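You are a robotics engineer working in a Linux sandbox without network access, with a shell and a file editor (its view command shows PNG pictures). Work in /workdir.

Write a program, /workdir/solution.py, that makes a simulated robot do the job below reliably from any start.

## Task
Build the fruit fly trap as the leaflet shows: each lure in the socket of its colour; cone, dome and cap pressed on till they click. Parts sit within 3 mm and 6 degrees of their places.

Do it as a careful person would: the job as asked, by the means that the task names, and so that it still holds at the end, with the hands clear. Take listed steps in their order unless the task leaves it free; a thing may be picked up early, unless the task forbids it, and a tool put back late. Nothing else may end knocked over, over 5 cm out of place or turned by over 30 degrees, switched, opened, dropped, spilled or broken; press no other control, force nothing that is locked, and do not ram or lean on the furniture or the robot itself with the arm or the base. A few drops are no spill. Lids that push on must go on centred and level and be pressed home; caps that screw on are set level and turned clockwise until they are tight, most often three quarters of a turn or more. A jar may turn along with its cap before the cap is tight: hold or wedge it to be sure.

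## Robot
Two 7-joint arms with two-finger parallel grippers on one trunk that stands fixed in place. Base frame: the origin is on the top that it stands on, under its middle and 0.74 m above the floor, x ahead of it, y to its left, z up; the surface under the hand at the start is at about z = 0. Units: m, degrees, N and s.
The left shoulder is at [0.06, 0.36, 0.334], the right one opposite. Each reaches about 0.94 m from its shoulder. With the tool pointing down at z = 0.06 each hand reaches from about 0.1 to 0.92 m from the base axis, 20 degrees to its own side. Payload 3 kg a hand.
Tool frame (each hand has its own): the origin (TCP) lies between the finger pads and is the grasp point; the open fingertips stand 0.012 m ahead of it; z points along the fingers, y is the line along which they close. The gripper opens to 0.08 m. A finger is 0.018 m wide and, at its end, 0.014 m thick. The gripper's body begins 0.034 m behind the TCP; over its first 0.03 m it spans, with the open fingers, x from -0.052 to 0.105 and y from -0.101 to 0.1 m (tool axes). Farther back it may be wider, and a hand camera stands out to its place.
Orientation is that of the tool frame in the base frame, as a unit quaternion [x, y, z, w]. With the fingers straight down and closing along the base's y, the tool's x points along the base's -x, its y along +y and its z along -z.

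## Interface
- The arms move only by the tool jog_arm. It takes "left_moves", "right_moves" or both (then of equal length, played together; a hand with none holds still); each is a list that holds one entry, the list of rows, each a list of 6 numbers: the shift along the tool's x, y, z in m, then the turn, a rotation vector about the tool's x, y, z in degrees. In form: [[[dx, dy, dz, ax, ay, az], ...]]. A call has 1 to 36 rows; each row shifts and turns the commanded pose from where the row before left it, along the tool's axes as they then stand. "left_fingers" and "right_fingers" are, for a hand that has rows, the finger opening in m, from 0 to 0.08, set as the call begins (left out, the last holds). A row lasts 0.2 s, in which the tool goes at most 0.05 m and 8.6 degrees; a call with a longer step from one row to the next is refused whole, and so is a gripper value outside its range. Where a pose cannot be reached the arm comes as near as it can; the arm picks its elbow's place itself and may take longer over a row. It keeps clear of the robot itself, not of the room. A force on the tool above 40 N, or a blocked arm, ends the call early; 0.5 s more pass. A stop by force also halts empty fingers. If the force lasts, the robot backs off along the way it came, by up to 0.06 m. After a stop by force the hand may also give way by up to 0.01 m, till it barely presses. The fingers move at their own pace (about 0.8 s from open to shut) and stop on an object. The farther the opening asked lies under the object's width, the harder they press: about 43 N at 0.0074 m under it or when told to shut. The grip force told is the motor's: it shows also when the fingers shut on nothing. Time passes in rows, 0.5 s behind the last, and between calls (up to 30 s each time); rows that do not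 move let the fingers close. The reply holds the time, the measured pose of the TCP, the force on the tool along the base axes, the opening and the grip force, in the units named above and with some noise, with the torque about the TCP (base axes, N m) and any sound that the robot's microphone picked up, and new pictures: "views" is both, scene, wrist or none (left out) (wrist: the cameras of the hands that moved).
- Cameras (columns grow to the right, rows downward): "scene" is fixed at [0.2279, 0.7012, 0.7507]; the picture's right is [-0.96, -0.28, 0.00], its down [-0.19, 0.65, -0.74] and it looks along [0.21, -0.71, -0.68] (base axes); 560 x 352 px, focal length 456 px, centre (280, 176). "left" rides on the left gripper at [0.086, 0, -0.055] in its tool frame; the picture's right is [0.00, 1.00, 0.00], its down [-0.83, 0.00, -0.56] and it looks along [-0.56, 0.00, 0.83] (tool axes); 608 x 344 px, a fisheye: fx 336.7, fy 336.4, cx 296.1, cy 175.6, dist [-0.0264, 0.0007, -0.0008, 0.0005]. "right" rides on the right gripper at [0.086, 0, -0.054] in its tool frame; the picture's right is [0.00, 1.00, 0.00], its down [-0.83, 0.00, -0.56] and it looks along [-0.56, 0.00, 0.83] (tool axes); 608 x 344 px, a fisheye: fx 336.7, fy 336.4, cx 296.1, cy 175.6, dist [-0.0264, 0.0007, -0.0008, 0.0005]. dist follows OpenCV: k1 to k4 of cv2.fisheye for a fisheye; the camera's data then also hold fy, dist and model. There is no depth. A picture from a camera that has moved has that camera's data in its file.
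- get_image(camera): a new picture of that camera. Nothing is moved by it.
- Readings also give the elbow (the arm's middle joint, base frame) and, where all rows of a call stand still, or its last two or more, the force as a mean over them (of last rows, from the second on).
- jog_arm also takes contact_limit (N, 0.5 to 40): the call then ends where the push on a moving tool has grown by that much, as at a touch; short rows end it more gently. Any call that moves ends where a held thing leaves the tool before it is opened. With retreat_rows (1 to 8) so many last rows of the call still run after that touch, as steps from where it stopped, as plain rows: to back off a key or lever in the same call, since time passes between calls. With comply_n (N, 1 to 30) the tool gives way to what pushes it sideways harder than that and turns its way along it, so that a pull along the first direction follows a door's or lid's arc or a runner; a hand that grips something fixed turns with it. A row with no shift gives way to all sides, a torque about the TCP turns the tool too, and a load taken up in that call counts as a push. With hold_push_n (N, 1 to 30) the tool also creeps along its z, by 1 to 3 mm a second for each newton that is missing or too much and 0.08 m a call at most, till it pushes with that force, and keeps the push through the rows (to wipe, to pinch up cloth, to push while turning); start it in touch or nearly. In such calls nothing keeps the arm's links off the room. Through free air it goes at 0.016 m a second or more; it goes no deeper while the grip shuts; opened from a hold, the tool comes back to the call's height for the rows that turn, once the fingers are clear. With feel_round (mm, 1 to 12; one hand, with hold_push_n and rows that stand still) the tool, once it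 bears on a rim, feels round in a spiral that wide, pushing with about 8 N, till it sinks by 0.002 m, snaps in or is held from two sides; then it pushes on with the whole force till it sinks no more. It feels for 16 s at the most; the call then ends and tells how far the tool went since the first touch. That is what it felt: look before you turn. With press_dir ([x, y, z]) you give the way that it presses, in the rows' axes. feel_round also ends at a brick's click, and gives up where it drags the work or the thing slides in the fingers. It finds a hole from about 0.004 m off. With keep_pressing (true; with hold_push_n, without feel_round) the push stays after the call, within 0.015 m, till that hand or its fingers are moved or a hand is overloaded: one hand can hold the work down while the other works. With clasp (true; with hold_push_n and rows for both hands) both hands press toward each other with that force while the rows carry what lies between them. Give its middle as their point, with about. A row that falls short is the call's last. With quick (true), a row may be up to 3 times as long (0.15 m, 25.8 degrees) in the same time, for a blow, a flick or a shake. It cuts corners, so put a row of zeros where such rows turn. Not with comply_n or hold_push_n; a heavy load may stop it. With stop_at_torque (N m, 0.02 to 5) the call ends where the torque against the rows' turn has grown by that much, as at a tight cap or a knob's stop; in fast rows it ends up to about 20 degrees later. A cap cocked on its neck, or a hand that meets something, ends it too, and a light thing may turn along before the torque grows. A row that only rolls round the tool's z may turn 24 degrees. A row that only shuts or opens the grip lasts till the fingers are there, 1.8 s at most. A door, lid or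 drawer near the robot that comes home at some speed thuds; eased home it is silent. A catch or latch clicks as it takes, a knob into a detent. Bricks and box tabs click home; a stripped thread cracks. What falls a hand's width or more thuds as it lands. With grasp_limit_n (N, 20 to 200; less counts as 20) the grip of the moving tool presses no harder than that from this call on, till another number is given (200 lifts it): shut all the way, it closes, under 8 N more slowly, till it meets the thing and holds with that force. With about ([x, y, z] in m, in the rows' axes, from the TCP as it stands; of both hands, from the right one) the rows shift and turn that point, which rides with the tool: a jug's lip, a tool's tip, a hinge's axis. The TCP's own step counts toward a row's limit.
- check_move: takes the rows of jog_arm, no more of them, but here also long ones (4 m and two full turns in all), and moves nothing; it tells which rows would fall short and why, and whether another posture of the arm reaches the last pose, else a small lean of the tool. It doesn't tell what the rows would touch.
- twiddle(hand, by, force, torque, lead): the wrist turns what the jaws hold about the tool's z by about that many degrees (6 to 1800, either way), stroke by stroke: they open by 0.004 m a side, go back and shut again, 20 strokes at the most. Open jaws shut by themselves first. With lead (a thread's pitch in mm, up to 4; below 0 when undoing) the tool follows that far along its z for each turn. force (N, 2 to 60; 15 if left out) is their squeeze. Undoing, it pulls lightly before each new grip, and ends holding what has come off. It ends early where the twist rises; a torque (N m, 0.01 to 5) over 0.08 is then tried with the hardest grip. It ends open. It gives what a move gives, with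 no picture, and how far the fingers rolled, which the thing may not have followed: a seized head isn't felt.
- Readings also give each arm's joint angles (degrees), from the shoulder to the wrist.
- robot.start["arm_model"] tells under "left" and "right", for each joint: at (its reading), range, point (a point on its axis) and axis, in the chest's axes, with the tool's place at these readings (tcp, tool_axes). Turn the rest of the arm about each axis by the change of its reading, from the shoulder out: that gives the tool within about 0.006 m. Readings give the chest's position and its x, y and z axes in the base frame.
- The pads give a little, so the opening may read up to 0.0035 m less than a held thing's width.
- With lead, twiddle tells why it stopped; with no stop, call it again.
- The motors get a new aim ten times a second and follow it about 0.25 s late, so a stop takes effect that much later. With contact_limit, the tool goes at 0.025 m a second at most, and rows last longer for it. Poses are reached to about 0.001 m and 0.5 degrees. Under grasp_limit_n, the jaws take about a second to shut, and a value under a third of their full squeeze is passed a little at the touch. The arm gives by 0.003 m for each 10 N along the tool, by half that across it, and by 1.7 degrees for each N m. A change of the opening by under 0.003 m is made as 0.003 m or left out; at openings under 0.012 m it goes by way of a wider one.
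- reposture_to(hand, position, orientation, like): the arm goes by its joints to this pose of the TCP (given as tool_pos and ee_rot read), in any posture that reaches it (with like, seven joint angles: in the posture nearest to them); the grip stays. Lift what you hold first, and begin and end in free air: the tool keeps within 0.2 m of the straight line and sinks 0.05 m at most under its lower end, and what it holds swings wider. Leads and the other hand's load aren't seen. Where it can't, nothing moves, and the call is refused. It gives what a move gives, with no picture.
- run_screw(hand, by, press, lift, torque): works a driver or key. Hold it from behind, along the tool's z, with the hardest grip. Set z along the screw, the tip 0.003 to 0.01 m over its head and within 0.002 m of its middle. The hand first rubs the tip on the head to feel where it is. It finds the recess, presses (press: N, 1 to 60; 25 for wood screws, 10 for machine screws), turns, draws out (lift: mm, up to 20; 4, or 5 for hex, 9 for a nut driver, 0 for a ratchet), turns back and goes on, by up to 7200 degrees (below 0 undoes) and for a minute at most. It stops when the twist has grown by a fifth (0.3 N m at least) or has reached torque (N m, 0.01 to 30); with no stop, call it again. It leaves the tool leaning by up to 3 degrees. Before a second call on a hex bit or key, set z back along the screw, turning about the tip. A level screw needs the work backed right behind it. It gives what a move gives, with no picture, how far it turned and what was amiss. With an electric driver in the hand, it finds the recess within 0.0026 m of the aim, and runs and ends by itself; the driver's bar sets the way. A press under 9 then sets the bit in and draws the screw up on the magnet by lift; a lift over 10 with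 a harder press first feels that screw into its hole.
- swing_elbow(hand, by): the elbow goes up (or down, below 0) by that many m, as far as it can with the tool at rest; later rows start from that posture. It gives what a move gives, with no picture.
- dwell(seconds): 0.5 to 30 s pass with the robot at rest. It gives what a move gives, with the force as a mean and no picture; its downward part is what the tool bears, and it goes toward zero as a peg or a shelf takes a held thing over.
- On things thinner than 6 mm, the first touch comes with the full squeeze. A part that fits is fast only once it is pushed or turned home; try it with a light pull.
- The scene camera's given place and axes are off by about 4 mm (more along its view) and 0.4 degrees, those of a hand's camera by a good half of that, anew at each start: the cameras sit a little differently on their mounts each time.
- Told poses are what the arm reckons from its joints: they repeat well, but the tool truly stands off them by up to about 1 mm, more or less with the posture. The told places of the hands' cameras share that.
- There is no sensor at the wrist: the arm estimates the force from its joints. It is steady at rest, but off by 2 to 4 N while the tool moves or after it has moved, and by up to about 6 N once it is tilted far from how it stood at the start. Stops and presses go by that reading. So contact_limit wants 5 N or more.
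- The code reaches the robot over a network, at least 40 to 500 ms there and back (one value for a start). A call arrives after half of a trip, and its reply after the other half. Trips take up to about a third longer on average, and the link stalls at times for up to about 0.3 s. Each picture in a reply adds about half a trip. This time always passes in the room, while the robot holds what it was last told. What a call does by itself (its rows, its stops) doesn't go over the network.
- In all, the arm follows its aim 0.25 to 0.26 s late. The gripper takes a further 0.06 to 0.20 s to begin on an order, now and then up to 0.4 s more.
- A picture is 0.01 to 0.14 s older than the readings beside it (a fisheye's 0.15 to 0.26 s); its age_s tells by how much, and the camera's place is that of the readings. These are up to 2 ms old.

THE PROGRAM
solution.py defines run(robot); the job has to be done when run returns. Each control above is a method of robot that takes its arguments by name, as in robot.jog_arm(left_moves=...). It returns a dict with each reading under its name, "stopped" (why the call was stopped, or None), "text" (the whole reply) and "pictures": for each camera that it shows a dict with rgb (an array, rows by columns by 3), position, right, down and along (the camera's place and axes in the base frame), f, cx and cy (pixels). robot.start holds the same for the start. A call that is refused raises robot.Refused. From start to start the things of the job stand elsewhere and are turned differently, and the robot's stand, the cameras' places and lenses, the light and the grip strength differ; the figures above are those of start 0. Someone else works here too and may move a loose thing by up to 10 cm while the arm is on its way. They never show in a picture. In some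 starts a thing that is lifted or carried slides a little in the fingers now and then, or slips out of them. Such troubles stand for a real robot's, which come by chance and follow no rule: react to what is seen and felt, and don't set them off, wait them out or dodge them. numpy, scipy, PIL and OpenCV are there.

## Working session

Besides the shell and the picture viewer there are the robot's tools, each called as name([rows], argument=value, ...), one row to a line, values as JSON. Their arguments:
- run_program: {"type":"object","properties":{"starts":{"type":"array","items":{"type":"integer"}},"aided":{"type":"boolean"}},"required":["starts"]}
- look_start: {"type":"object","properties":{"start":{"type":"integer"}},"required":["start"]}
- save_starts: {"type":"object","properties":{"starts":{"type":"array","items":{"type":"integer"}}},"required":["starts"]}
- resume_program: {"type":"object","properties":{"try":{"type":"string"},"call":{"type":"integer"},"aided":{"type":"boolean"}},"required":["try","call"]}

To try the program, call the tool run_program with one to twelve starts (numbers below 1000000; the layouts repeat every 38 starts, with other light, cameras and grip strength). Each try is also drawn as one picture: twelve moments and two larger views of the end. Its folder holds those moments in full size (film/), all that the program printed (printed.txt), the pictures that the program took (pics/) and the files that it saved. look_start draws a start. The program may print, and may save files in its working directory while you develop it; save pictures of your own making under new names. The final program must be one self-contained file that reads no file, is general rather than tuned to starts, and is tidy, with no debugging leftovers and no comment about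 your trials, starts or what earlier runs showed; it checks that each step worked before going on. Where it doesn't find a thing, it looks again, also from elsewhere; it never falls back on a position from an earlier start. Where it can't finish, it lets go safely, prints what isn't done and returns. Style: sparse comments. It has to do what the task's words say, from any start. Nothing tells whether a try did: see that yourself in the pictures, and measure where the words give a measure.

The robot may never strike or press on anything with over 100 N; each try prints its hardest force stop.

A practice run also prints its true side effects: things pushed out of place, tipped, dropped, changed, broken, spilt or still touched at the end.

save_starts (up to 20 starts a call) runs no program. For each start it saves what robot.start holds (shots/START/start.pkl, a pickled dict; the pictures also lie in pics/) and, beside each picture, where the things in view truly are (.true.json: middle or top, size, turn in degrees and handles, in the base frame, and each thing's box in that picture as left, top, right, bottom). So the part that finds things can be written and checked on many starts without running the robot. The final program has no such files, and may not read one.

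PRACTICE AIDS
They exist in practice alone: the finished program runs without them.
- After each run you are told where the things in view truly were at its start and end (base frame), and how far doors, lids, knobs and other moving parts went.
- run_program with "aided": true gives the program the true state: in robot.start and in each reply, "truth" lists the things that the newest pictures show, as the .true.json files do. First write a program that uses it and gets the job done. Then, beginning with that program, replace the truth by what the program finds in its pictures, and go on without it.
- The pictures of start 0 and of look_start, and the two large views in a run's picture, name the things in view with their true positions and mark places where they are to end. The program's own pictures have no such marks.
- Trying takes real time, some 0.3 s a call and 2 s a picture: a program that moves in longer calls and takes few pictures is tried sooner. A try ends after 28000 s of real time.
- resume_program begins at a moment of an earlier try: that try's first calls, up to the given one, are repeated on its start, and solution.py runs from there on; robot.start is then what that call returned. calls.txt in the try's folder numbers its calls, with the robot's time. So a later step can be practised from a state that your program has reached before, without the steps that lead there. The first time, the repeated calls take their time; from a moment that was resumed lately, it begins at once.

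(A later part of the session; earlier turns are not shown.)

```bash
cd /workdir && cat src/c_world.py src/d_plan.py
```

```text
# ---------------------------------------------------------------- parts and obstacles

BOWL, CONE, DOME, CAGE, WICK, CAP = "bowl", "cone", "dome", "cage", "wick", "cap"
TRAP = "trap"  # the bowl with the dome on
RIM = "rim"  # what shows of the bowl through the held dome
RED, WHITE, BLUE = "red lure", "white lure", "blue lure"
LURES = (RED, WHITE, BLUE)
SOCKET_ANGLE = {RED: 90, WHITE: 210, BLUE: 330}
SOCKET_CIRCLE = 0.040

COLOUR = {BOWL: "yellow", CONE: "black", DOME: "pale", CAGE: "green", WICK: "pink", CAP: "green",
          RED: "red", WHITE: "pale", BLUE: "blue", TRAP: "other"}

# Each part's outline (radius, height), from the rim of its underside to the rim of its top.
OUTLINE = {name: np.array(outline) / 1000 for name, outline in {
    BOWL: [(61.8, 0), (68, 39.2), (67.7, 40.2), (62, 40.5), (62, 48)],
    CONE: [(18.7, 0), (18.9, 9.4), (8.9, 30)],
    DOME: [(65.1, 0), (64.9, 48), (59, 59), (54.4, 67), (38, 78.5), (23.5, 85), (23.5, 100), (19.5, 100.3), (19.5, 108)],
    CAGE: [(13.6, 0), (14, 41.4), (19.2, 41.7), (19.2, 52.5), (17.9, 54)],
    WICK: [(8.7, 0), (10.1, 2.5), (10.1, 57.5), (8.9, 60)],
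    CAP: [(24.3, 0), (24.4, 34.1), (22.2, 36.7)],
    **{lure: [(6.9, 0), (7.9, 1.5), (7.9, 50.5), (8.7, 50.7), (8.7, 62.5), (7.7, 64)] for lure in LURES},
}.items()}
OUTLINE[RIM] = OUTLINE[BOWL]
OUTLINE[TRAP] = np.vstack([OUTLINE[BOWL][:3], OUTLINE[DOME] + [0, .0404]])

# The leans of its axis, in degrees, at which a part can rest on the table.
LEANS = {BOWL: [0], TRAP: [0], CONE: [0, 90, 120, 180], DOME: [0, 91, 180], CAGE: [0, 84, 180], WICK: [0, 90],
         CAP: [0, 90, 140], **{lure: [0, 89] for lure in LURES}}

# Each part as stacked rings (inner radius, outer radius, bottom, top).
BULK = {
    BOWL: [(.058, .068, 0, .048), (0, .052, 0, .025), (0, .015, 0, .045)],
    CONE: [(0, .019, 0, .014), (0, .017, 0, .022), (0, .013, 0, .030)],
    DOME: [(0, .067, 0, .058), (0, .061, 0, .068), (0, .055, 0, .075), (0, .045, 0, .081),
           (0, .033, 0, .086), (0, .0245, 0, .108)],
    CAGE: [(0, .019, .040, .054), (0, .015, 0, .054)],
    WICK: [(0, .010, 0, .060)],
    CAP: [(0, .0245, 0, .037), (0, .013, 0, .057)],
    **{lure: [(0, .0085, 0, .064)] for lure in LURES},
}
BULK[TRAP] = [(0, .068, 0, .041)] + [(0, radius, .04, top + .04) for _, radius, _, top in BULK[DOME]]


# How high each part's foot is in the finished trap, where it can first touch, and where it clears the rest.
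SEAT, MOUTH, OVER = ({name: heights[i] for name, heights in {
    CONE: (.034, .045, .08), DOME: (.04, .048, .095), CAGE: (.106, .148, .178), WICK: (.11, .16, .19),
    CAP: (.14, .17, .2), **{lure: (.004, .025, .088) for lure in LURES}}.items()} for i in range(3))


@dataclass
class Pose:
    """Where a round part is: the middle of its underside, its axis and, for the bowl, its turn."""
    foot: np.ndarray
    axis: np.ndarray = field(default_factory=UP.copy)
    yaw: float = 0.0

    def at(self, height):
        return self.foot + height * self.axis

    def into_base(self, p, R):
        return replace(self, foot=p + R @ self.foot, axis=R @ self.axis)

    def into_tool(self, p, R):
        return replace(self, foot=R.T @ (self.foot - p), axis=R.T @ self.axis)


def resting(name, spot, lean=0.0, heading=0.0):
    """The part at rest on the table with its middle over the spot."""
    axis = turn(UP, heading) @ turn([0, 1, 0], lean) @ UP
    radius, height = np.vstack([OUTLINE[name], [(.003, BULK[name][-1][3])] * (name == CAP) or OUTLINE[name]]).T
    foot = np.array([*spot[:2], 0]) - axis * OUTLINE[name][-1, 1] / 2
    foot[2] = (radius * np.hypot(*axis[:2]) - height * axis[2]).max()
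    return Pose(foot, axis)


def middle(name, pose):
    return pose.at(OUTLINE[name][-1, 1] / 2)


def socket(bowl, lure):
    return bowl.foot + turn(UP, bowl.yaw + SOCKET_ANGLE[lure]) @ [SOCKET_CIRCLE, 0, 0]


def raised(pose, height):
    return replace(pose, foot=pose.foot + height * UP)


def seat_of(name, bowl):
    return Pose((socket(bowl, name) if name in LURES else bowl.foot) + SEAT[name] * UP)


def load_spheres(name, pose):
    """Spheres that wrap a held part."""
    if name == DOME:
        ring = np.linspace(0, 2 * np.pi, 16, endpoint=False)
        balls = [(.052 * np.cos(a), .052 * np.sin(a), z, .017) for a in ring for z in (.014, .045)]
        balls.append((0, 0, .045, .045))
    else:
        radius, height = np.max(BULK[name], 0)[[1, 3]]
        balls = [(0, 0, z, radius * 1.1) for z in np.linspace(.7 * radius, height - radius, 6)]
    balls = np.array(balls)
    return np.column_stack([pose.foot + balls[:, :3] @ frame_about(pose.axis).T, balls[:, 3]])


def box(centre, half, R=np.eye(3)):
    return np.array(centre, float), np.array(half, float), R


# The robot's own feet and the camera post between them.
POST = Pose(np.array([-.01, 0, .1]), unit(np.array([-.155, 0, .71])))
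FIXED_RINGS = [(Pose(np.zeros(3)), [(0, .052, 0, .09)]), (POST, [(0, .022, 0, .95)])] + [
    (Pose(SHOULDER * MIRROR[hand] * [1, 1, 0]), [(0, .095, 0, .17)]) for hand in HANDS]
FIXED_BOXES = [box([-.018, 0, .098], [.095, .032, .02]), box([-.12, 0, .9], [.07, .1, .07])] + [
    box(np.array(centre) * MIRROR[hand], half) for hand in HANDS
    for centre, half in (([-.005, -.36, .012], [.095, .095, .014]), ([-.01, -.36, .04], [.075, .07, .045]))]
ROOM_FRONT, ROOM_SIDE, ROOM_LOW = 0.86, 0.88, 0.42


def ring_distance(X, pose, rings):
    d = X - pose.foot
    z = d @ pose.axis
    r = np.sqrt(np.maximum(dot(d, d) - z * z, 0))
    return np.min([np.hypot(np.maximum(np.maximum(r - outer, inner - r), 0),
                            np.maximum(np.maximum(z - top, bottom - z), 0)) for inner, outer, bottom, top in rings], 0)


class Obstacles:
    """Distances to all that one arm has to keep clear of."""

    def __init__(self, parts, boxes, other_arm, shunned=()):
        self.rings = [(pose, BULK[name], 0.0) for name, pose in parts.items()] + [(*r, .008) for r in FIXED_RINGS]
        self.boxes = [(*b, 0.0) for b in boxes] + [(*b, .008) for b in FIXED_BOXES]
        self.other_arm = other_arm
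        self.shunned = shunned  # tool poses that have not worked

    def distance(self, X, radii):
        """Least gap of each row of spheres (n, m, 3), the table left out."""
        gap = np.minimum(ROOM_FRONT - X[..., 0], np.maximum(ROOM_SIDE - np.abs(X[..., 1]), X[..., 2] - ROOM_LOW))
        low, high = X.min((0, 1)) - .13, X.max((0, 1)) + .13
        for pose, rings, pad in self.rings:
            _, outer, _, top = np.max(rings, 0)
            ends = np.array([pose.foot, pose.at(top)])
            if (ends.min(0) - outer < high).all() and (ends.max(0) + outer > low).all():
                gap = np.minimum(gap, ring_distance(X, pose, rings) - pad)
        for centre, half, R, pad in self.boxes:
            reach = np.abs(R) @ half
            if (centre - reach < high).all() and (centre + reach > low).all():
                gap = np.minimum(gap, norm(np.maximum(np.abs((X - centre) @ R) - half, 0)) - pad)
        centres, sizes = self.other_arm
        near = ((centres + sizes[:, None] > low) & (centres - sizes[:, None] < high)).all(1)
        if near.any():
            gap = np.minimum(gap, (pair_distances(X, centres[near]) - sizes[near]).min(-1) - .015)
        return (gap - radii).min(-1)

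    def hand_gap(self, p, R, opening, load=None):
        """Clearance of the hand, and of what it holds, at the poses p, R."""
        fingers = finger_spheres(opening)
        spheres = np.vstack([HAND_BODY, fingers] + ([] if load is None else [load]))
        X = carried(spheres, p, R)
        height = X[..., 2] - spheres[:, 3]
        height[:, :len(HAND_BODY)] -= .004
        height[:, len(HAND_BODY):] += .012  # fingertips and load work right down to the table
        return np.minimum(self.distance(X, spheres[:, 3]), height.min(1))

    def arm_gap(self, hand, q, load=None):
        """Clearance of the links from the room and of the arm from itself."""
        X, radii = link_centres(hand, q), LINK_BALLS[:, 3]
        moving, root, far = LINK_OF >= 2, LINK_OF <= 1, LINK_OF >= 4
        gap = self.distance(X[:, moving], radii[moving]) - .008
        gap = np.minimum(gap, (X[:, moving, 2] - radii[moving]).min(1) - .04)
        tool = np.vstack([HAND_BODY[::2], finger_spheres(.06)[::5]] + ([] if load is None else [load]))
        T = carried(tool, *tool_pose(hand, q))
        pairs = [(X[:, far], radii[far], root, .004), (T, tool[:, 3], LINK_OF <= 2, .008),
                 (T, tool[:, 3], (LINK_OF == 3) | (LINK_OF == 4), 0.0)]
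        for centres, sizes, others, pad in pairs:
            apart = pair_distances(centres, X[:, others]) - sizes[:, None] - radii[others]
            gap = np.minimum(gap, apart.min((1, 2)) - pad)
        return gap


def pair_distances(A, B):
    squares = dot(A, A)[..., None] + dot(B, B)[..., None, :] - 2 * A @ np.swapaxes(B, -1, -2)
    return np.sqrt(np.maximum(squares, 0))


# ---------------------------------------------------------------- planning

LAST_JOINT = np.linspace(Q_LOW[6], Q_HIGH[6], 66)


def gap_cost(gap, least, easy):
    return np.where(gap > least, 5 * np.maximum(0, (easy - gap) / (easy - least)) ** 2, np.inf)


def best_postures(hand, obstacles, p, R, near=None, pull=0.1, load=None, tries=5):
    """The best free posture for each pose, and its cost."""
    n = len(p)
    close = near is not None and pull >= 1
    q7 = near[:, 6:] + np.radians(np.linspace(-30, 30, 25)) if close else LAST_JOINT
    Q = inverse_kinematics(hand, p, R, q7)
    cost = posture_cost(Q)
    if near is not None:
        cost = cost + pull * np.nan_to_num(((Q - near[:, None]) ** 2).sum(-1))
    order = np.argsort(cost, 1)[:, (np.arange(tries) ** 1.6).astype(int)]
    Q, cost = np.take_along_axis(Q, order[..., None], 1), np.take_along_axis(cost, order, 1)
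    valid = np.isfinite(cost)
    if valid.any():
        cost[valid] += gap_cost(obstacles.arm_gap(hand, Q[valid], load), .003, .03)
    best = cost.argmin(1)
    return np.nan_to_num(Q[np.arange(n), best]), cost[np.arange(n), best]


def posture_along(hand, obstacles, p, R, shifts, near=None, load=None):
    """Postures at the poses p and, one from the other, at the poses shifted from them; the worst cost."""
    q, cost = best_postures(hand, obstacles, p, R, near, load=load)
    chain = [q]
    for shift in shifts:
        q, step = best_postures(hand, obstacles, p + shift, R, chain[-1], 2.0, load)
        cost = np.maximum(cost, step)
        chain.append(q)
    return chain, cost


def find_route(hand, obstacles, start, goal, opening, load, rng, barred=()):
    """Joint waypoints from start to goal, by a lazily checked roadmap; None if there is no way."""
    def gaps(q):
        p, R = tool_pose(hand, q)
        return np.minimum(obstacles.hand_gap(p, R, opening, load), obstacles.arm_gap(hand, q, load) + .012)

    ends = np.array([start, goal])
    end_p, end_R = tool_pose(hand, ends)
    end_gap = gaps(ends) - .004

    def free(q):
        p, R = tool_pose(hand, q)
        away = norm(p[:, None] - end_p) + .15 * norm((R[:, None] - end_R).reshape(len(q), 2, 9))
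        return gaps(q) > np.minimum(.03, (end_gap + .12 * away).min(1))

    def passable(a, b):
        if any(np.abs(a - u).max() + np.abs(b - v).max() < .15 for u, v in barred):
            return False
        share = np.linspace(0, 1, 3 + int(np.abs(b - a).sum() / .06))[:, None]
        q = a + (b - a) * share
        p = tool_pose(hand, q)[0]
        stray = norm(p - p[0] - (p[-1] - p[0]) * share).max()
        return stray < .14 and p[:, 2].min() > min(p[0, 2], p[-1, 2]) - .03 and free(q).all()

    if passable(start, goal):
        return [goal]
    nodes = [start, goal]
    for rise in (.04, .08, .14, .22):
        q, cost = best_postures(hand, obstacles, end_p + rise * UP, end_R, ends, 1.0, load)
        nodes += list(q[np.isfinite(cost)])
    seeds = np.array(nodes + [PARKED])
    for spread in (.12, .3, .5):
        a, b = seeds[rng.integers(len(seeds), size=(2, 110))]
        q = a + (b - a) * rng.random((110, 1)) + rng.normal(0, spread, (110, 7))
        q = q[np.isfinite(posture_cost(q))]
        nodes += list(q[free(q)])
        N = np.array(nodes)
        p = tool_pose(hand, N)[0]
        length = (norm((N[:, None] - N) * [1, 1, .7, .8, .5, .5, .25]) + 3 * norm(p[:, None] - p) + .25
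                  + .6 * (p[:, None, 2] + p[:, 2]))
        checked = set()
        for _ in range(250):
            total, before = dijkstra(length, indices=0, return_predecessors=True)
            if not np.isfinite(total[1]):
                break
            path = [1]
            while path[0]:
                path.insert(0, before[path[0]])
            for edge in zip(path, path[1:]):
                if edge not in checked and not passable(N[edge[0]], N[edge[1]]):
                    length[edge] = length[edge[::-1]] = np.inf
                    break
                checked.add(edge)
            else:
                return list(N[path[1:]])
    return None
```

```bash
cd /workdir && cat src/d_tgrasp.py src/e_view.py
```

```text
# ---------------------------------------------------------------- choosing grasps

# Where on its axis a part is held: from its top, from its side and from its foot.
HOLD = {CONE: (.0135, .006, .001), DOME: (.1, .0925, .09), CAGE: (.052, .047, .004), WICK: (.059, .048, .004),
        CAP: (.03, .02, .006), **{lure: (.06, .057, .004) for lure in LURES}}
# The leans at which a part may be let go on the table, with what each costs.
SET_DOWN = {name: [(0, 0), (LEANS[name][1], 40)] for name in HOLD}
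for squat in (CONE, CAP):
    SET_DOWN[squat] += [(12, 4), (24, 8), (36, 16)]
SPINS = np.arange(0, 360, 15.0)
PITCHES = np.arange(-168, 181, 12.0)
HOVER, LIFT, STEEPEST = 0.07, 0.06, 74
PICK_MARGIN, RELEASE_MARGIN = 0.022, 0.012  # how much wider than the part the fingers open
EASY, RELAY = 7.0, 7.0


@dataclass
class Grip:
    held: Pose  # in the tool's frame
    width: float

    def pitch(self):
        return np.degrees(np.arctan2(self.held.axis[0], -self.held.axis[2]))

    def tool_at(self, pose, spin):
        R = frame_about(pose.axis) @ hand_down(spin, self.pitch())
        return pose.foot - R @ self.held.foot, R

    def tool_near(self, pose, R):
        """The tool pose that puts the part at the pose with the least turn from R."""
        axis = R @ self.held.axis
        R = turn(unit(np.cross(axis, pose.axis)), angle_between(axis, pose.axis)) @ R
        return pose.foot - R @ self.held.foot, R


@dataclass
class Reach:
    """A way for a hand to take a part from a pose, or to leave it there."""
    cost: float = np.inf
    hand: str = None
    grip: Grip = None
    pose: Pose = None
    R: np.ndarray = None
    behind: np.ndarray = None  # the posture drawn back along the fingers
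    above: np.ndarray = None  # the posture straight above


def tip_depth(tilt):
    return .012 * np.cos(np.radians(tilt)) + .009 * np.abs(np.sin(np.radians(tilt)))


def grips(name, pose, pitches):
    lean, found = angle_between(pose.axis, UP), []
    top, side, foot = HOLD[name]
    for pitch in pitches:
        tilt, steep = abs(lean - abs(pitch)), abs(pitch)
        if tilt > STEEPEST:
            continue
        height, band = side, side
        if steep < 50 and lean < 45:
            height = top + tip_depth(pitch) - .012
        elif steep > 130 and lean > 135:
            height = band = foot
        axis = hand_down(0, pitch).T @ UP
        aside = max(0, tip_depth(tilt) + .0012 - pose.at(height)[2]) if 45 < lean < 135 else 0
        outward = unit(UP - axis * axis[2])
        held = Pose(aside * outward - height * axis, axis)
        body = ring_distance(HAND_BODY[:, :3], held, BULK[name]) - HAND_BODY[:, 3]
        if body.min() > .002:
            found.append(Grip(held, 2 * np.interp(band, *OUTLINE[name].T[::-1])))
    return found


def reaches(hand, obstacles, choices, poses, rise, margin, tilt_scale=45, near=None):
    """For each grip, the best way to have the part at one of the poses."""
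    options = [(i, pose, p, R) for i, grip in enumerate(choices) for pose in poses
               for p, R in zip(*grip.tool_at(pose, SPINS if len(poses) == 1 else np.array([0, 180])))
               if angle_between(R[:, 2], -UP) < STEEPEST + 1]
    best = [Reach()] * len(choices)
    if not options:
        return best
    index, _, p, R = (np.array(column) for column in zip(*options))
    cost = (angle_between(R[..., 2], -UP) / tilt_scale) ** 2
    for bad_p, bad_R in obstacles.shunned:
        cost += 8 * (norm(p - bad_p) < .03) * (norm((R - bad_R).reshape(-1, 9)) < .6)
    for width in {grip.width for grip in choices}:
        rows = np.flatnonzero([choices[i].width == width for i in index])
        if len(rows):
            back = -R[rows, :, 2]
            gaps = [obstacles.hand_gap(p[rows] + shift, R[rows], width + margin)
                    for shift in (0, .02 * back, .045 * back, HOVER * back, .03 * UP, rise * UP)]
            sunk = p[rows, 2] - np.abs(R[rows, 2]) @ [.009, (width + margin) / 2 + .01, .012]
            cost[rows] += gap_cost(np.min(gaps, 0), .002, .014) + np.where(sunk > (0 if len(poses) == 1 else -.005),
                                                                           0, np.inf)
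    rows = np.flatnonzero(np.isfinite(cost))
    if len(rows):
        near = None if near is None else np.tile(near, (len(rows), 1))
        chain, strain = posture_along(hand, obstacles, p[rows], R[rows], [-HOVER * R[rows, :, 2], rise * UP], near)
        for row, total, behind, above in zip(rows, cost[rows] + strain, *chain[1:]):
            i, pose = options[row][:2]
            if total < best[i].cost:
                best[i] = Reach(total, hand, choices[i], pose, R[row], behind, above)
    return best


def table_poses(name, spot, lean):
    return [resting(name, spot, lean, heading) for heading in (SPINS if lean else [0])]


def free_spots(obstacles, name):
    points = grid((.26, .53, -.42, .43), .02, .02)
    room = obstacles.distance(points.reshape(-1, 1, 3), 0).reshape(points.shape[:2]) - OUTLINE[name][:, 0].max()
    merit = np.minimum(room, .09) - .1 * np.abs(points[..., 0] - .38) - .03 * np.abs(points[..., 1])
    return peaks(points, merit * (room > .03), .11, 0, 7)


def plan_move(name, pose, seat, rise, obstacles):
    """How to take the part, and where on the table to leave it first if it cannot go straight to its seat."""
    def takes(start, pitches):
        choices = grips(name, start, pitches)
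        return [take for hand in HANDS for take in reaches(hand, obstacles[hand], choices, [start], LIFT, PICK_MARGIN)
                if np.isfinite(take.cost)]

    def cheapest(starts, poses, *limits):
        pairs = []
        for hand in HANDS:
            own = [take for take in starts if take.hand == hand]
            pairs += zip(own, reaches(hand, obstacles[hand], [take.grip for take in own], poses, *limits))
        return min(((a.cost + b.cost, a, b) for a, b in pairs), key=lambda move: move[0], default=(np.inf, None, None))

    for pitches in ([0], PITCHES):
        starts = takes(pose, pitches)
        total, take, _ = cheapest(starts, [seat], rise, RELEASE_MARGIN, 14)
        if total < EASY / 2 + EASY / 2 * (len(pitches) > 1):
            return total, take, None
    best = total, take, None
    for spot in free_spots(obstacles[HANDS[0]], name) if starts else []:
        onward = RELAY + cheapest(takes(resting(name, spot), [0]), [seat], rise, RELEASE_MARGIN, 14)[0]
        onward += 3 * norm(spot - pose.foot)
        for lean, penalty in SET_DOWN[name]:
            if onward + penalty < best[0] and (lean == 0 or lean < angle_between(pose.axis, UP) - 30):
                total, take, leave = cheapest(starts, table_poses(name, spot, lean), LIFT, PICK_MARGIN)
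                best = min(best, (total + onward + penalty, take, leave), key=lambda move: move[0])
    return best

# ---------------------------------------------------------------- pictures

WOOD = np.array([130.0, 90.0, 60.0])
# Red and blue (as shares, less the green share) and log brightness against the table: mean, spread.
SHADES = {
    "wood": ((.137, -.102, -.1), (.024, .022, .6)),
    "yellow": ((.16, -.31, -.2), (.05, .06, .7)),
    "black": ((.04, -.025, -1.0), (.025, .025, .4)),
    "pale": ((.046, -.038, .4), (.026, .024, .4)),
    "green": ((-.18, -.2, -.5), (.07, .06, .8)),
    "pink": ((.22, .015, 0), (.035, .03, .6)),
    "red": ((.48, -.058, -.5), (.09, .035, .6)),
    "blue": ((-.07, .18, -.45), (.04, .06, .6)),
}
MAP_STEPS = 2048
NEUTRAL = ("black", "pale", "other")
IN_SHADOW = {"black": "dark", "red": "reddish"}  # wider colours, for following a contour
CIRCLE = np.array([(np.cos(a), np.sin(a), 0) for a in np.linspace(0, 2 * np.pi, 16, endpoint=False)])
CORNERS = np.array([(x, y, z) for x in (-1, 0, 1) for y in np.linspace(-1, 1, 5) for z in (-1, 0, 1)])


def shades(rgb):
    total = rgb.sum(-1) + 12
    return np.stack([(rgb[..., 0] - rgb[..., 1]) / total, (rgb[..., 2] - rgb[..., 1]) / total,
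                     np.log(total / (WOOD.sum() + 12))], -1)


def balanced(rgb):
    """The picture scaled so that the table has its standard colour."""
    pixels = rgb[::4, ::4].reshape(-1, 3)
    tint = shades(pixels)[:, :2]
    centre = np.array(SHADES["wood"][0][:2])
    for reach in (.06, .04, .025, .025):
        wood = norm(tint - centre) < reach
        if wood.mean() < .02:
            return rgb
        centre = np.median(tint[wood], 0)
    return rgb * (WOOD / np.median(pixels[wood], 0)).astype(np.float32)


def colour_maps(rgb):
    """How much each pixel is of each colour, and the channels in which the bowl's rings stand out."""
    shade = shades(rgb).astype(np.float32)
    likeness = {colour: (1 + (((shade - np.float32(mean)) / np.float32(spread)) ** 2).sum(-1) / 6) ** -4.5
                for colour, (mean, spread) in SHADES.items()}
    total = sum(likeness.values()) + 3e-4
    maps = {colour: like / total for colour, like in likeness.items()}
    red, green, blue = cv2.split(rgb)
    return {**maps, "other": 1 - maps["wood"], "light": shade[..., 2], "tone": np.log(rgb + 40),
            "dark": np.maximum(np.clip(-1.5 - 2 * shade[..., 2], 0, 1), maps["black"]),
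            "reddish": maps["red"] + maps["pink"],
            BOWL: (green - blue) / 40, RED: (red - green) / 55, BLUE: (blue - red) / 45, WHITE: blue / 80}


def box_points(centre, half, R):
    return centre + (CORNERS * half) @ R.T


def part_points(name, pose):
    """Convex clouds that together wrap a part."""
    ring = CIRCLE @ frame_about(pose.axis).T
    return [np.vstack([pose.at(bottom) + outer * ring, pose.at(top) + outer * ring])
            for _, outer, bottom, top in BULK[name]]


def finger_points(p, R, opening):
    tip = [(x, y, z) for x in (-.0095, .0095) for y in (-.0005, .016) for z in (.0125, -.007)]
    stem = [(x, y, z) for x in (-.011, .011) for y, z in ((.008, -.006), (.016, -.002), (.029, -.024), (.008, -.04),
                                                          (.029, -.04))]
    return [p + ((np.array(cloud) + [0, opening / 2, 0]) * [1, side, 1]) @ R.T
            for cloud in (tip, stem) for side in (-1, 1)]


def sample(image, uv, order):
    places = uv.reshape(-1, uv.shape[-2], 2).astype(np.float32)
    return cv2.remap(image, places, None, order, borderMode=cv2.BORDER_REPLICATE).reshape(uv.shape[:-1] + image.shape[2:])


class View:
    """One picture from a hand's camera, sorted into colours."""

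    def __init__(self, picture, mount, spheres, fingers):
        axes = np.column_stack([picture[key] for key in ("right", "down", "along")])
        self.told = np.array(picture["position"]), Rotation.from_matrix(axes).as_matrix()
        self.mount = mount
        self.remount()
        self.focal, self.centre = np.array([picture["f"], picture["fy"]]), np.array([picture["cx"], picture["cy"]])
        self.lens = np.r_[picture["dist"][::-1], 1]
        rgb = balanced(cv2.GaussianBlur(picture["rgb"].astype(np.float32), (0, 0), .7))
        self.size = np.array(rgb.shape[1::-1])
        self.maps = {key: (np.clip(image, -15, 15) * MAP_STEPS).astype(np.int16) for key, image in colour_maps(rgb).items()}
        self.depth = np.full(rgb.shape[:2], 9, np.float32)
        self.draw(fingers)
        self.depth[self.depth < 8] = 0
        centres, radii = spheres
        across = [CIRCLE @ frame_about(ray).T for ray in unit(centres - self.p)]
        self.draw([c + (r + .008) * ring for c, r, ring in zip(centres, radii, across)]
                  + [box_points(centre, half + .006, R) for centre, half, R in FIXED_BOXES])
        self.robot_depth = self.depth.copy()

    def remount(self):
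        p, R = self.told
        self.p, self.R = p + R @ self.mount[:3], R @ Rotation.from_rotvec(self.mount[3:]).as_matrix()

    def project(self, X):
        c = (X - self.p) @ self.R
        side = np.maximum(np.hypot(c[..., 0], c[..., 1]), 1e-9)
        angle = np.minimum(np.arctan2(side, c[..., 2]), 1.6)
        radius = angle * np.polyval(self.lens, angle ** 2)
        return c[..., :2] * (radius / side)[..., None] * self.focal + self.centre

    def draw(self, clouds):
        for cloud in clouds:
            if ((cloud - self.p) @ self.R[:, 2]).min() < .01:
                continue
            hull = cv2.convexHull(self.project(cloud).round().astype(np.int32))
            layer = cv2.fillConvexPoly(np.full_like(self.depth, 9), hull, float(norm(cloud.mean(0) - self.p)))
            np.minimum(self.depth, layer, out=self.depth)

    def shade(self, clouds):
        """Marks what these things, and the robot, hide."""
        self.remount()
        self.depth = self.robot_depth.copy()
        self.draw(clouds)

    def read(self, key, uv):
        return sample(self.maps[key], uv, cv2.INTER_LINEAR) / MAP_STEPS

    def find(self, X, colour):
        """Pixels of the points X, and whether the picture can tell their colour."""
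        uv = self.project(X)
        distance = norm(X - self.p)
        clear = sample(self.depth, uv, cv2.INTER_NEAREST) > (8 if colour in NEUTRAL else distance - .01)
        return uv, clear & (distance < .8) & ((uv > 1) & (uv < self.size - 2)).all(-1)


def vote(views, colour, X):
    """Mean of a map at the points X over the views that show them."""
    total, count = np.zeros(X.shape[:-1]), 0.3
    for view in views:
        uv, clear = view.find(X, colour)
        total += clear * view.read(colour, uv)
        count = count + clear
    return total / count
```

```bash
cd /workdir && cat src/f_fit.py src/g_arms.py
```

```text
# ---------------------------------------------------------------- fitting parts to pictures

SOCKET_RING = (.01015, .0232)
BOWL_RIM = (.0608, .0467)
MOUNT_PLAY = np.array([.0015, .0015, .002, .003, .003, .003])
# The twists (shift, turn), each one spread long, by which a fit may move a part.
ON_TABLE = np.diag([.01, .01, 0, 0, 0, .2])
JUST_GRASPED = np.diag([.002, .002, 0, .02, .02, .02])
IN_SEAT = np.diag([.0007, .0007, .005, 0, 0, 0])
ANYWHERE = np.diag([.005, .005, .005, .1, .1, .1])


def silhouette(name, pose, eye):
    """Points on the part's outer contour as seen from the eye, and the way out of it at each."""
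    frame, outline = frame_about(pose.axis), OUTLINE[name]
    c = frame.T @ (eye - pose.foot)
    off_axis = max(np.hypot(c[0], c[1]), 1e-6)
    corners = np.vstack([outline[0] * [0, 1], outline, outline[-1] * [0, 1]])
    sides = np.diff(corners, axis=0)
    normals = unit(sides[:, ::-1] * [1, -1])
    gap = .0015 + outline[:, 0].max() / 25
    around = np.linspace(-np.pi, np.pi, int(2 * np.pi * outline[:, 0].max() / gap), endpoint=False)
    bias = dot(normals, [0, c[2]] - corners[:-1])
    facing = normals[:, :1] * off_axis * np.cos(around) + bias[:, None] > 0
    rims, steps = np.nonzero(facing[:-1] != facing[1:])
    marks = [(*outline[i], around[j], 0, 0, 1, *(normals[i] + normals[i + 1]))
             for i, j in zip(rims, steps) if j % round(outline[:, 0].max() / outline[i, 0]) == 0]
    for i in range(1, len(outline)):
        if abs(bias[i]) < abs(normals[i, 0]) * off_axis:
            angle, count = np.arccos(-bias[i] / (normals[i, 0] * off_axis)), int(norm(sides[i]) / gap)
            marks += [(*(corners[i] + sides[i] * (k + .5) / count), sign * angle, *sides[i], 0, *normals[i])
                      for k in range(count) for sign in (-1, 1)]
    r, z, angle, along_r, along_z, along_rim, out_r, out_z = np.array(marks).T[..., None]
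    angle = angle + np.arctan2(c[1], c[0])
    radial = np.hstack([np.cos(angle), np.sin(angle), 0 * angle])
    X = r * radial + z * UP
    ray = unit(X - c)
    out = unit(np.cross(ray, along_r * radial + along_z * UP + along_rim * np.cross(UP, radial)))
    out *= np.sign(dot(out, out_r * radial + out_z * UP))[:, None]
    line = (X + .0004 * out)[:, None] + ray[:, None] * (np.linspace(-1, 1, 61) ** 3 * 2 * outline.max())[:, None]
    outer = (norm(line[..., :2]) > np.interp(line[..., 2], outline[:, 1], outline[:, 0], 0, 0)).all(1)
    return pose.foot + X[outer] @ frame.T, out[outer] @ frame.T


def ring_points(centre, axis, radius, eye):
    angle = np.linspace(0, 2 * np.pi, 30 + int(radius * 700), endpoint=False)
    radial = np.column_stack([np.cos(angle), np.sin(angle), 0 * angle]) @ frame_about(axis).T
    X = centre + radius * radial
    return X, unit(np.cross(X - eye, np.cross(axis, radial)))


def shifted(rows, by):
    return np.take(rows, np.clip(np.arange(rows.shape[1]) + by, 0, rows.shape[1] - 1), 1)


def search_lines(view, X, out, colour, reach, ring_width=None):
    """Looks across the contour (or ring) at each point: pixels to the match, whether it shows, whether found."""
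    pixel = norm(X - view.p) / view.focal[0]
    steps = np.arange(-reach - 5, reach + 6)
    uv, clear = view.find(X[:, None] + (pixel[:, None] * steps)[..., None] * out[:, None],
                          colour if ring_width is None else None)
    value = view.read(IN_SHADOW.get(colour, colour), uv)
    if ring_width is None:
        fall = sum(shifted(value, -k) - shifted(value, k) for k in (2, 3, 4)) / 3
        rgb = view.read("tone", uv)
        peak = norm(shifted(rgb, 1) - shifted(rgb, -1))
        strength = np.minimum(fall, 1)
    else:
        half = int(np.clip(np.median(ring_width / pixel) * .6 + 2, 2, 6))
        peak = gaussian_filter1d(value, half * .45, axis=1)
        strength = value - np.maximum(shifted(value, half), shifted(value, -half))
    usable = clear & shifted(clear, 2) & shifted(clear, -2) & (np.abs(steps) <= reach)
    merit = usable * (strength > .25) * np.sqrt(np.abs(strength)) * np.abs(peak) / (1 + (steps / reach) ** 2)
    rows, best = np.arange(len(X)), np.clip(merit.argmax(1), 1, len(steps) - 2)
    before, top, after = (peak[rows, best + k] for k in (-1, 0, 1))
    fine = np.clip((after - before) / (2 * np.maximum(2 * top - before - after, 1e-6)), -1, 1)
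    return steps[best] + fine, usable[:, reach + 5], merit[rows, best] > 0


def match(view, name, pose, reach):
    """Model points, their normals, the pixels to their match, whether they have one, and how much they count."""
    features = [] if name == RIM else [(*silhouette(name, pose, view.p), COLOUR[name], None)]
    if name == BOWL and reach < 8:
        features += [(*ring_points(socket(pose, lure) + SOCKET_RING[1] * pose.axis, pose.axis, SOCKET_RING[0], view.p),
                      lure, .003) for lure in LURES]
    if name in (BOWL, TRAP) and reach < 8 or name == RIM:
        features.append((*ring_points(pose.at(BOWL_RIM[1]), pose.axis, BOWL_RIM[0], view.p), BOWL, .0025))
    found = []
    for X, out, colour, ring_width in features:
        offset, shows, hit = search_lines(view, X, out, colour, reach, ring_width)
        counts = np.where(shows, 1.0, .1) if len(found) == 0 else shows * hit * 1.0
        found.append((X, out, offset, shows & hit, counts))
    return [np.concatenate(column) for column in zip(*found)]


@dataclass
class Fit:
    pose: Pose
    score: float  # share of the visible contour that the pictures bear out


def moved(pose, twist, pivot):
    R = Rotation.from_rotvec(twist[3:]).as_matrix()
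    return Pose(pivot + twist[:3] + R @ (pose.foot - pivot), R @ pose.axis, pose.yaw + np.degrees(twist[5]))


def pull_on(view, name, pose, pivot, reach):
    """Weighted equations for a twist of the part and of the camera, and the quality of each match."""
    X, out, offset, hit, counts = match(view, name, pose, reach)
    scale = (view.focal[0] / norm(X - view.p))[:, None]
    part = np.hstack([out, np.cross(X - pivot, out)]) * scale
    camera = -np.hstack([out @ view.R, np.cross(X - view.p, out) @ view.R]) * scale
    weight = hit / (1 + (offset / (reach / 4)) ** 2) / 1.5
    return part * weight[:, None], camera * weight[:, None], offset * weight, np.column_stack(
        [hit / (1 + (offset / 2) ** 2), counts])


def refine(views, name, start, freedom=ON_TABLE, pivot=None, reaches=(14, 10, 7, 5, 4, 4)):
    """Moves the part until its contour lies on the edges in the pictures."""
    pivot = middle(name, start) if pivot is None else pivot
    pose, amount, quality = start, np.zeros(6), []
    for reach in reaches:
        J, _, miss, quality = map(np.concatenate, zip(*(pull_on(view, name, pose, pivot, reach) for view in views)))
        J = J @ freedom.T
        amount += np.linalg.solve(J.T @ J + np.eye(6), J.T @ miss - amount)
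        pose = moved(start, amount @ freedom, pivot)
    borne_out, points = quality.sum(0)
    return Fit(pose, borne_out / (points + 5))


def refine_held(view, name, pose, p, R):
    """Where the part is in the fingers at p, R: as it was grasped, slid along its axis or tipped as well."""
    closing, across = R[:, 1], np.cross(R[:, 1], pose.axis)
    best = Fit(pose, .25)
    for side, slide, tip, doubt in ((.0004, .0002, .03, 0), (.0004, .005, .03, .12), (.002, .005, .15, .22)):
        freedom = block_diag([side * across, .001 * closing, slide * pose.axis], [tip * closing, .01 * across, 0 * UP])
        fit = refine([view], name, pose, freedom, p, (30, 20, 14, 10, 7, 5, 4) if doubt else (8, 6, 4, 4))
        best = max(best, replace(fit, score=fit.score - doubt), key=lambda f: f.score)
    return best


def calibrate(views, parts, shade, rounds=4):
    """Finds how the cameras sit on their mounts, from several views of the same parts."""
    mounts = list({id(view.mount): view.mount for view in views}.values())
    spread = np.concatenate([np.diag(ON_TABLE)] * len(parts) + [MOUNT_PLAY] * len(mounts))
    for reach in np.linspace(8, 4, rounds).astype(int):
        H, g = np.eye(len(spread)), -np.r_[np.zeros(6 * len(parts)), np.concatenate([m / MOUNT_PLAY for m in mounts])]
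        for i, (name, pose) in enumerate(parts.items()):
            for view in shade(views, name):
                part, camera, miss, _ = pull_on(view, name, pose, middle(name, pose), reach)
                j = len(parts) + [mount is view.mount for mount in mounts].index(True)
                slots = np.r_[6 * i:6 * i + 6, 6 * j:6 * j + 6]
                J = np.hstack([part, camera]) * spread[slots]
                H[np.ix_(slots, slots)] += J.T @ J
                g[slots] += J.T @ miss
        steps = (np.linalg.solve(H, g) * spread).reshape(-1, 6)
        for (name, pose), step in zip(list(parts.items()), steps):
            parts[name] = moved(pose, step, middle(name, pose))
        for mount, step in zip(mounts, steps[len(parts):]):
            mount += step
    return parts


# ---------------------------------------------------------------- searching

TABLE = (-.12, .74, -.8, .84)
LEAFLET_HALF_WIDTH, LEAFLET_LEAN, RACK_HEIGHT = .21, 35, .024


def grid(area, step, height=0.0):
    x, y = np.meshgrid(np.arange(area[0], area[1], step), np.arange(area[2], area[3], step), indexing="ij")
    return np.stack([x, y, np.full_like(x, height)], -1)


def square(spot, reach):
    return spot[0] - reach, spot[0] + reach, spot[1] - reach, spot[1] + reach


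def peaks(points, score, apart, least, most):
    found, score = [], score.copy()
    while len(found) < most and score.max() > least:
        found.append(points[np.unravel_index(score.argmax(), score.shape)])
        score[norm(points - found[-1]) < apart] = 0
    return found


def best_views(views, spot, most=5):
    showing = [view for view in views if view.find((spot + .02 * CIRCLE[::4])[None], None)[1].any()]
    return sorted(showing, key=lambda view: norm(view.p - spot))[:most]


def core_points(name, pose):
    outline = OUTLINE[name]
    heights = np.linspace(.1, .9, 4) * outline[-1, 1]
    ring = CIRCLE[::4] @ frame_about(pose.axis).T
    return np.vstack([pose.at(z) + .75 * np.interp(z, outline[:, 1], outline[:, 0]) * ring for z in heights])


def bowl_turn(views, bowl):
    yaws = np.arange(0, 360, 5.0)
    rings = {lure: np.array([socket(replace(bowl, yaw=yaw), lure) for yaw in yaws])[:, None]
             + SOCKET_RING[0] * CIRCLE + SOCKET_RING[1] * UP for lure in LURES}
    return yaws[sum(vote(views, COLOUR[lure], rings[lure]).mean(1) for lure in LURES).argmax()]


def seek(views, name, area=TABLE):
    """The best fit of the part anywhere in the area, in any way that it can rest."""
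    radius, height = OUTLINE[name].max(0)
    step = max(.004, radius / 5)
    points = grid(area, step, min(radius, height / 2))
    votes = vote(views, COLOUR[name], points)
    blobs = gaussian_filter(votes, .5 * radius / step) - gaussian_filter(votes, 2 * radius / step + 2)
    blobs *= np.minimum(1, gaussian_filter(vote(views, "wood", points), 2 * radius / step + 2) / .35) ** 2
    best = Fit(resting(name, (0, 0)), 0.0)
    for spot in peaks(points, blobs, 2 * radius + .02, max(.1, blobs.max() * .4), 4):
        near, guesses = best_views(views, spot), []
        if not near:
            continue
        shifts = grid(square((0, 0), .025 + height / (1 + len(near))), step * .8).reshape(-1, 3)
        for lean in LEANS[name]:
            for heading in np.arange(0, 360, 22.5) if lean % 180 else [0]:
                pose = resting(name, spot, lean, heading)
                cover = vote(near, COLOUR[name], core_points(name, pose) + shifts[:, None]).mean(1)
                pose.foot += shifts[cover > cover.max() - .02].mean(0)
                guesses.append((cover.max() + (lean == 0), pose))
        for _, pose in sorted(guesses, key=lambda guess: -guess[0])[:6]:
            if name == BOWL:
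                pose = refine(near, name, pose, reaches=(24, 16, 10, 8)).pose
                pose.yaw = bowl_turn(near, pose)
            fit = refine(near, name, pose)
            best = max(best, fit, key=lambda f: f.score + .03 * f.pose.axis[2])
        if best.score > .75:
            break
    return best


def find_leaflet(views):
    """Boxes for the leaflet's stand, found by its pale foot edge and the bare table before and beside it."""
    step = .005
    points = grid(TABLE, step, .004)
    pale, wood = vote(views, "pale", points) ** 3, vote(views, "wood", points)
    offsets = grid(square((0, 0), .2501), step)
    best = (0.0, None, None)
    for heading in np.arange(-45, 46, 1.5):
        back, along, _ = np.moveaxis(offsets @ turn(UP, heading), -1, 0)
        width = np.abs(along) - LEAFLET_HALF_WIDTH
        strips = [(pale, (back > 0) & (back < .025) & (width < 0)), (wood, (back < 0) & (back > -.025) & (width < 0)),
                  (1 - pale, (back > 0) & (back < .015) & (width > 0) & (width < .025))]
        score = np.prod([cv2.filter2D(votes, -1, strip / strip.sum()) for votes, strip in strips], 0)
        spot = np.unravel_index(score.argmax(), score.shape)
        best = max(best, (score[spot], points[spot] * [1, 1, 0], heading), key=lambda b: b[0])
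    score, foot, heading = best
    if score < .1:
        return []
    flat = turn(UP, heading)
    face = flat @ turn([0, 1, 0], LEAFLET_LEAN)
    return [box(foot + face @ [.012, 0, .161], [.015, LEAFLET_HALF_WIDTH + .004, .166], face),
            box(foot + flat @ [.1, 0, 0], [.1, LEAFLET_HALF_WIDTH + .006, .004], flat),
            box(foot + flat @ [.15, 0, .045], [.05, LEAFLET_HALF_WIDTH + .004, .045], flat),
            box(foot + flat @ [.175, 0, .11], [.025, LEAFLET_HALF_WIDTH + .004, .11], flat)]


def find_racks(views, parts):
    """Boxes for the wooden blocks on the table: a dark hole in a top that is lighter than the table."""
    step = .003
    points = grid((.05, .7, -.7, .75), step, RACK_HEIGHT)
    light, wood = (vote(views, colour, points) for colour in ("light", "wood"))
    offsets = grid(square((0, 0), .0361), step)
    radius, forward = norm(offsets), np.abs(offsets[..., 0])
    hole, top, table = radius < .006, (radius > .0125) & (radius < .019), (forward > .027) & (radius < .036)
    hole, top, table, wooden = (cv2.filter2D(votes, -1, zone / zone.sum())
                                for votes, zone in ((light, hole), (light, top), (light, table), (wood, top)))
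    score = np.minimum((top - hole) / 3, top - table) * (wooden > .7)
    for name, pose in parts.items():
        score[norm((points - middle(name, pose))[..., :2]) < OUTLINE[name][:, 0].max() + .012] = 0
    return [box(spot * [1, 1, .5], half) for spot in peaks(points, score, .035, .1, 6)
            for half in ([.023, .026, RACK_HEIGHT / 2 + .002], [.013, .045, .002])]


# ---------------------------------------------------------------- the robot

FEET = np.array([(*SHOULDER[:2] * MIRROR[hand][:2], z, r) for hand in HANDS for z, r in ((.03, .074), (.1, .062))]
                + [(0, 0, z, .05) for z in (.03, .07)] + [(*POST.at(t), .02) for t in np.arange(0, .5, .025)])
GIVE = 0.0003  # m that the arm yields for each N along the tool


def other(hand):
    return HANDS[hand == "left"]


class Arms:
    """The robot's controls in terms of base-frame poses."""

    def __init__(self, robot):
        self.robot, self.reading = robot, robot.start
        self.mounts = {hand: np.zeros(6) for hand in HANDS}
        self.sounds = []

    def note(self, reading):
        self.reading = reading
        self.sounds += [line for line in reading["text"].splitlines() if line.startswith("heard")]
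        return bool(reading["stopped"]) or "out of reach" in reading["text"]

    def posture(self, hand):
        return np.radians(READING_SIGN * np.array(self.reading[hand + "_joint angles"]) + READING_ZERO)

    def pose(self, hand):
        return np.array(self.reading[hand + "_tool_pos"]), Rotation.from_quat(self.reading[hand + "_ee_rot"]).as_matrix()

    def opening(self, hand):
        return self.reading[hand + "_grip_width"]

    def force(self, hand):
        return np.array(self.reading.get(hand + "_mean force", self.reading[hand + "_ft_force"]))

    def jog(self, hand, shift=np.zeros(3), R=None, step=.025, rest=0, fingers=None, **options):
        """Moves the tool straight by the shift while it turns to R; tells whether it was stopped early."""
        start = self.pose(hand)[1]
        twist = np.zeros(3) if R is None else Rotation.from_matrix(start.T @ R).as_rotvec()
        count = min(36 - rest, int(np.ceil(max(norm(shift) / step, np.degrees(norm(twist)) / 5))))
        rows = [np.r_[shift @ start @ Rotation.from_rotvec(twist * i / count).as_matrix(), np.degrees(twist)] / count
                for i in range(count)] + [np.zeros(6)] * max(rest, count == 0)
        if fingers is not None:
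            options[hand + "_fingers"] = float(np.clip(fingers, 0, .08))
        return self.note(self.robot.jog_arm(**{hand + "_moves": [np.array(rows).tolist()]}, **options))

    def move(self, hand, p, R=None, **options):
        return self.jog(hand, p - self.pose(hand)[0], R, **options)

    def can_reach(self, hand, *poses):
        """Whether the arm can go straight from pose to pose."""
        poses = [self.pose(hand), *poses]
        rows = [[*(p - start) @ axes, *Rotation.from_matrix(axes.T @ R).as_rotvec(degrees=True)]
                for (start, axes), (p, R) in zip(poses, poses[1:])]
        return "fall short" not in self.robot.check_move(**{hand + "_moves": [np.array(rows).tolist()]})["text"]

    def hop(self, hand, q, splits=2):
        """Goes to the posture by the joints, in shorter steps if need be; tells whether it got there."""
        (p,), (R,) = tool_pose(hand, q)
        try:
            return not self.note(self.robot.reposture_to(
                hand=hand, position=p.tolist(), orientation=Rotation.from_matrix(R).as_quat().tolist(),
                like=((np.degrees(q) - READING_ZERO) * READING_SIGN).tolist()))
        except self.robot.Refused:
            steps = np.linspace(self.posture(hand), q, 4)[1:]
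            return splits > 0 and all(self.hop(hand, step, splits - 1) for step in steps)

    def look(self, hand, **options):
        self.jog(hand, rest=2, views="wrist", **options)
        centres, radii = robot_spheres(other(hand), self.posture(other(hand)), .08)
        own = LINK_OF <= 4
        spheres = (np.vstack([centres, link_centres(hand, self.posture(hand))[0][own], FEET[:, :3]]),
                   np.r_[radii, LINK_BALLS[own, 3], FEET[:, 3]])
        return View(self.reading["pictures"][hand], self.mounts[hand], spheres,
                    finger_points(*self.pose(hand), self.opening(hand)))
```

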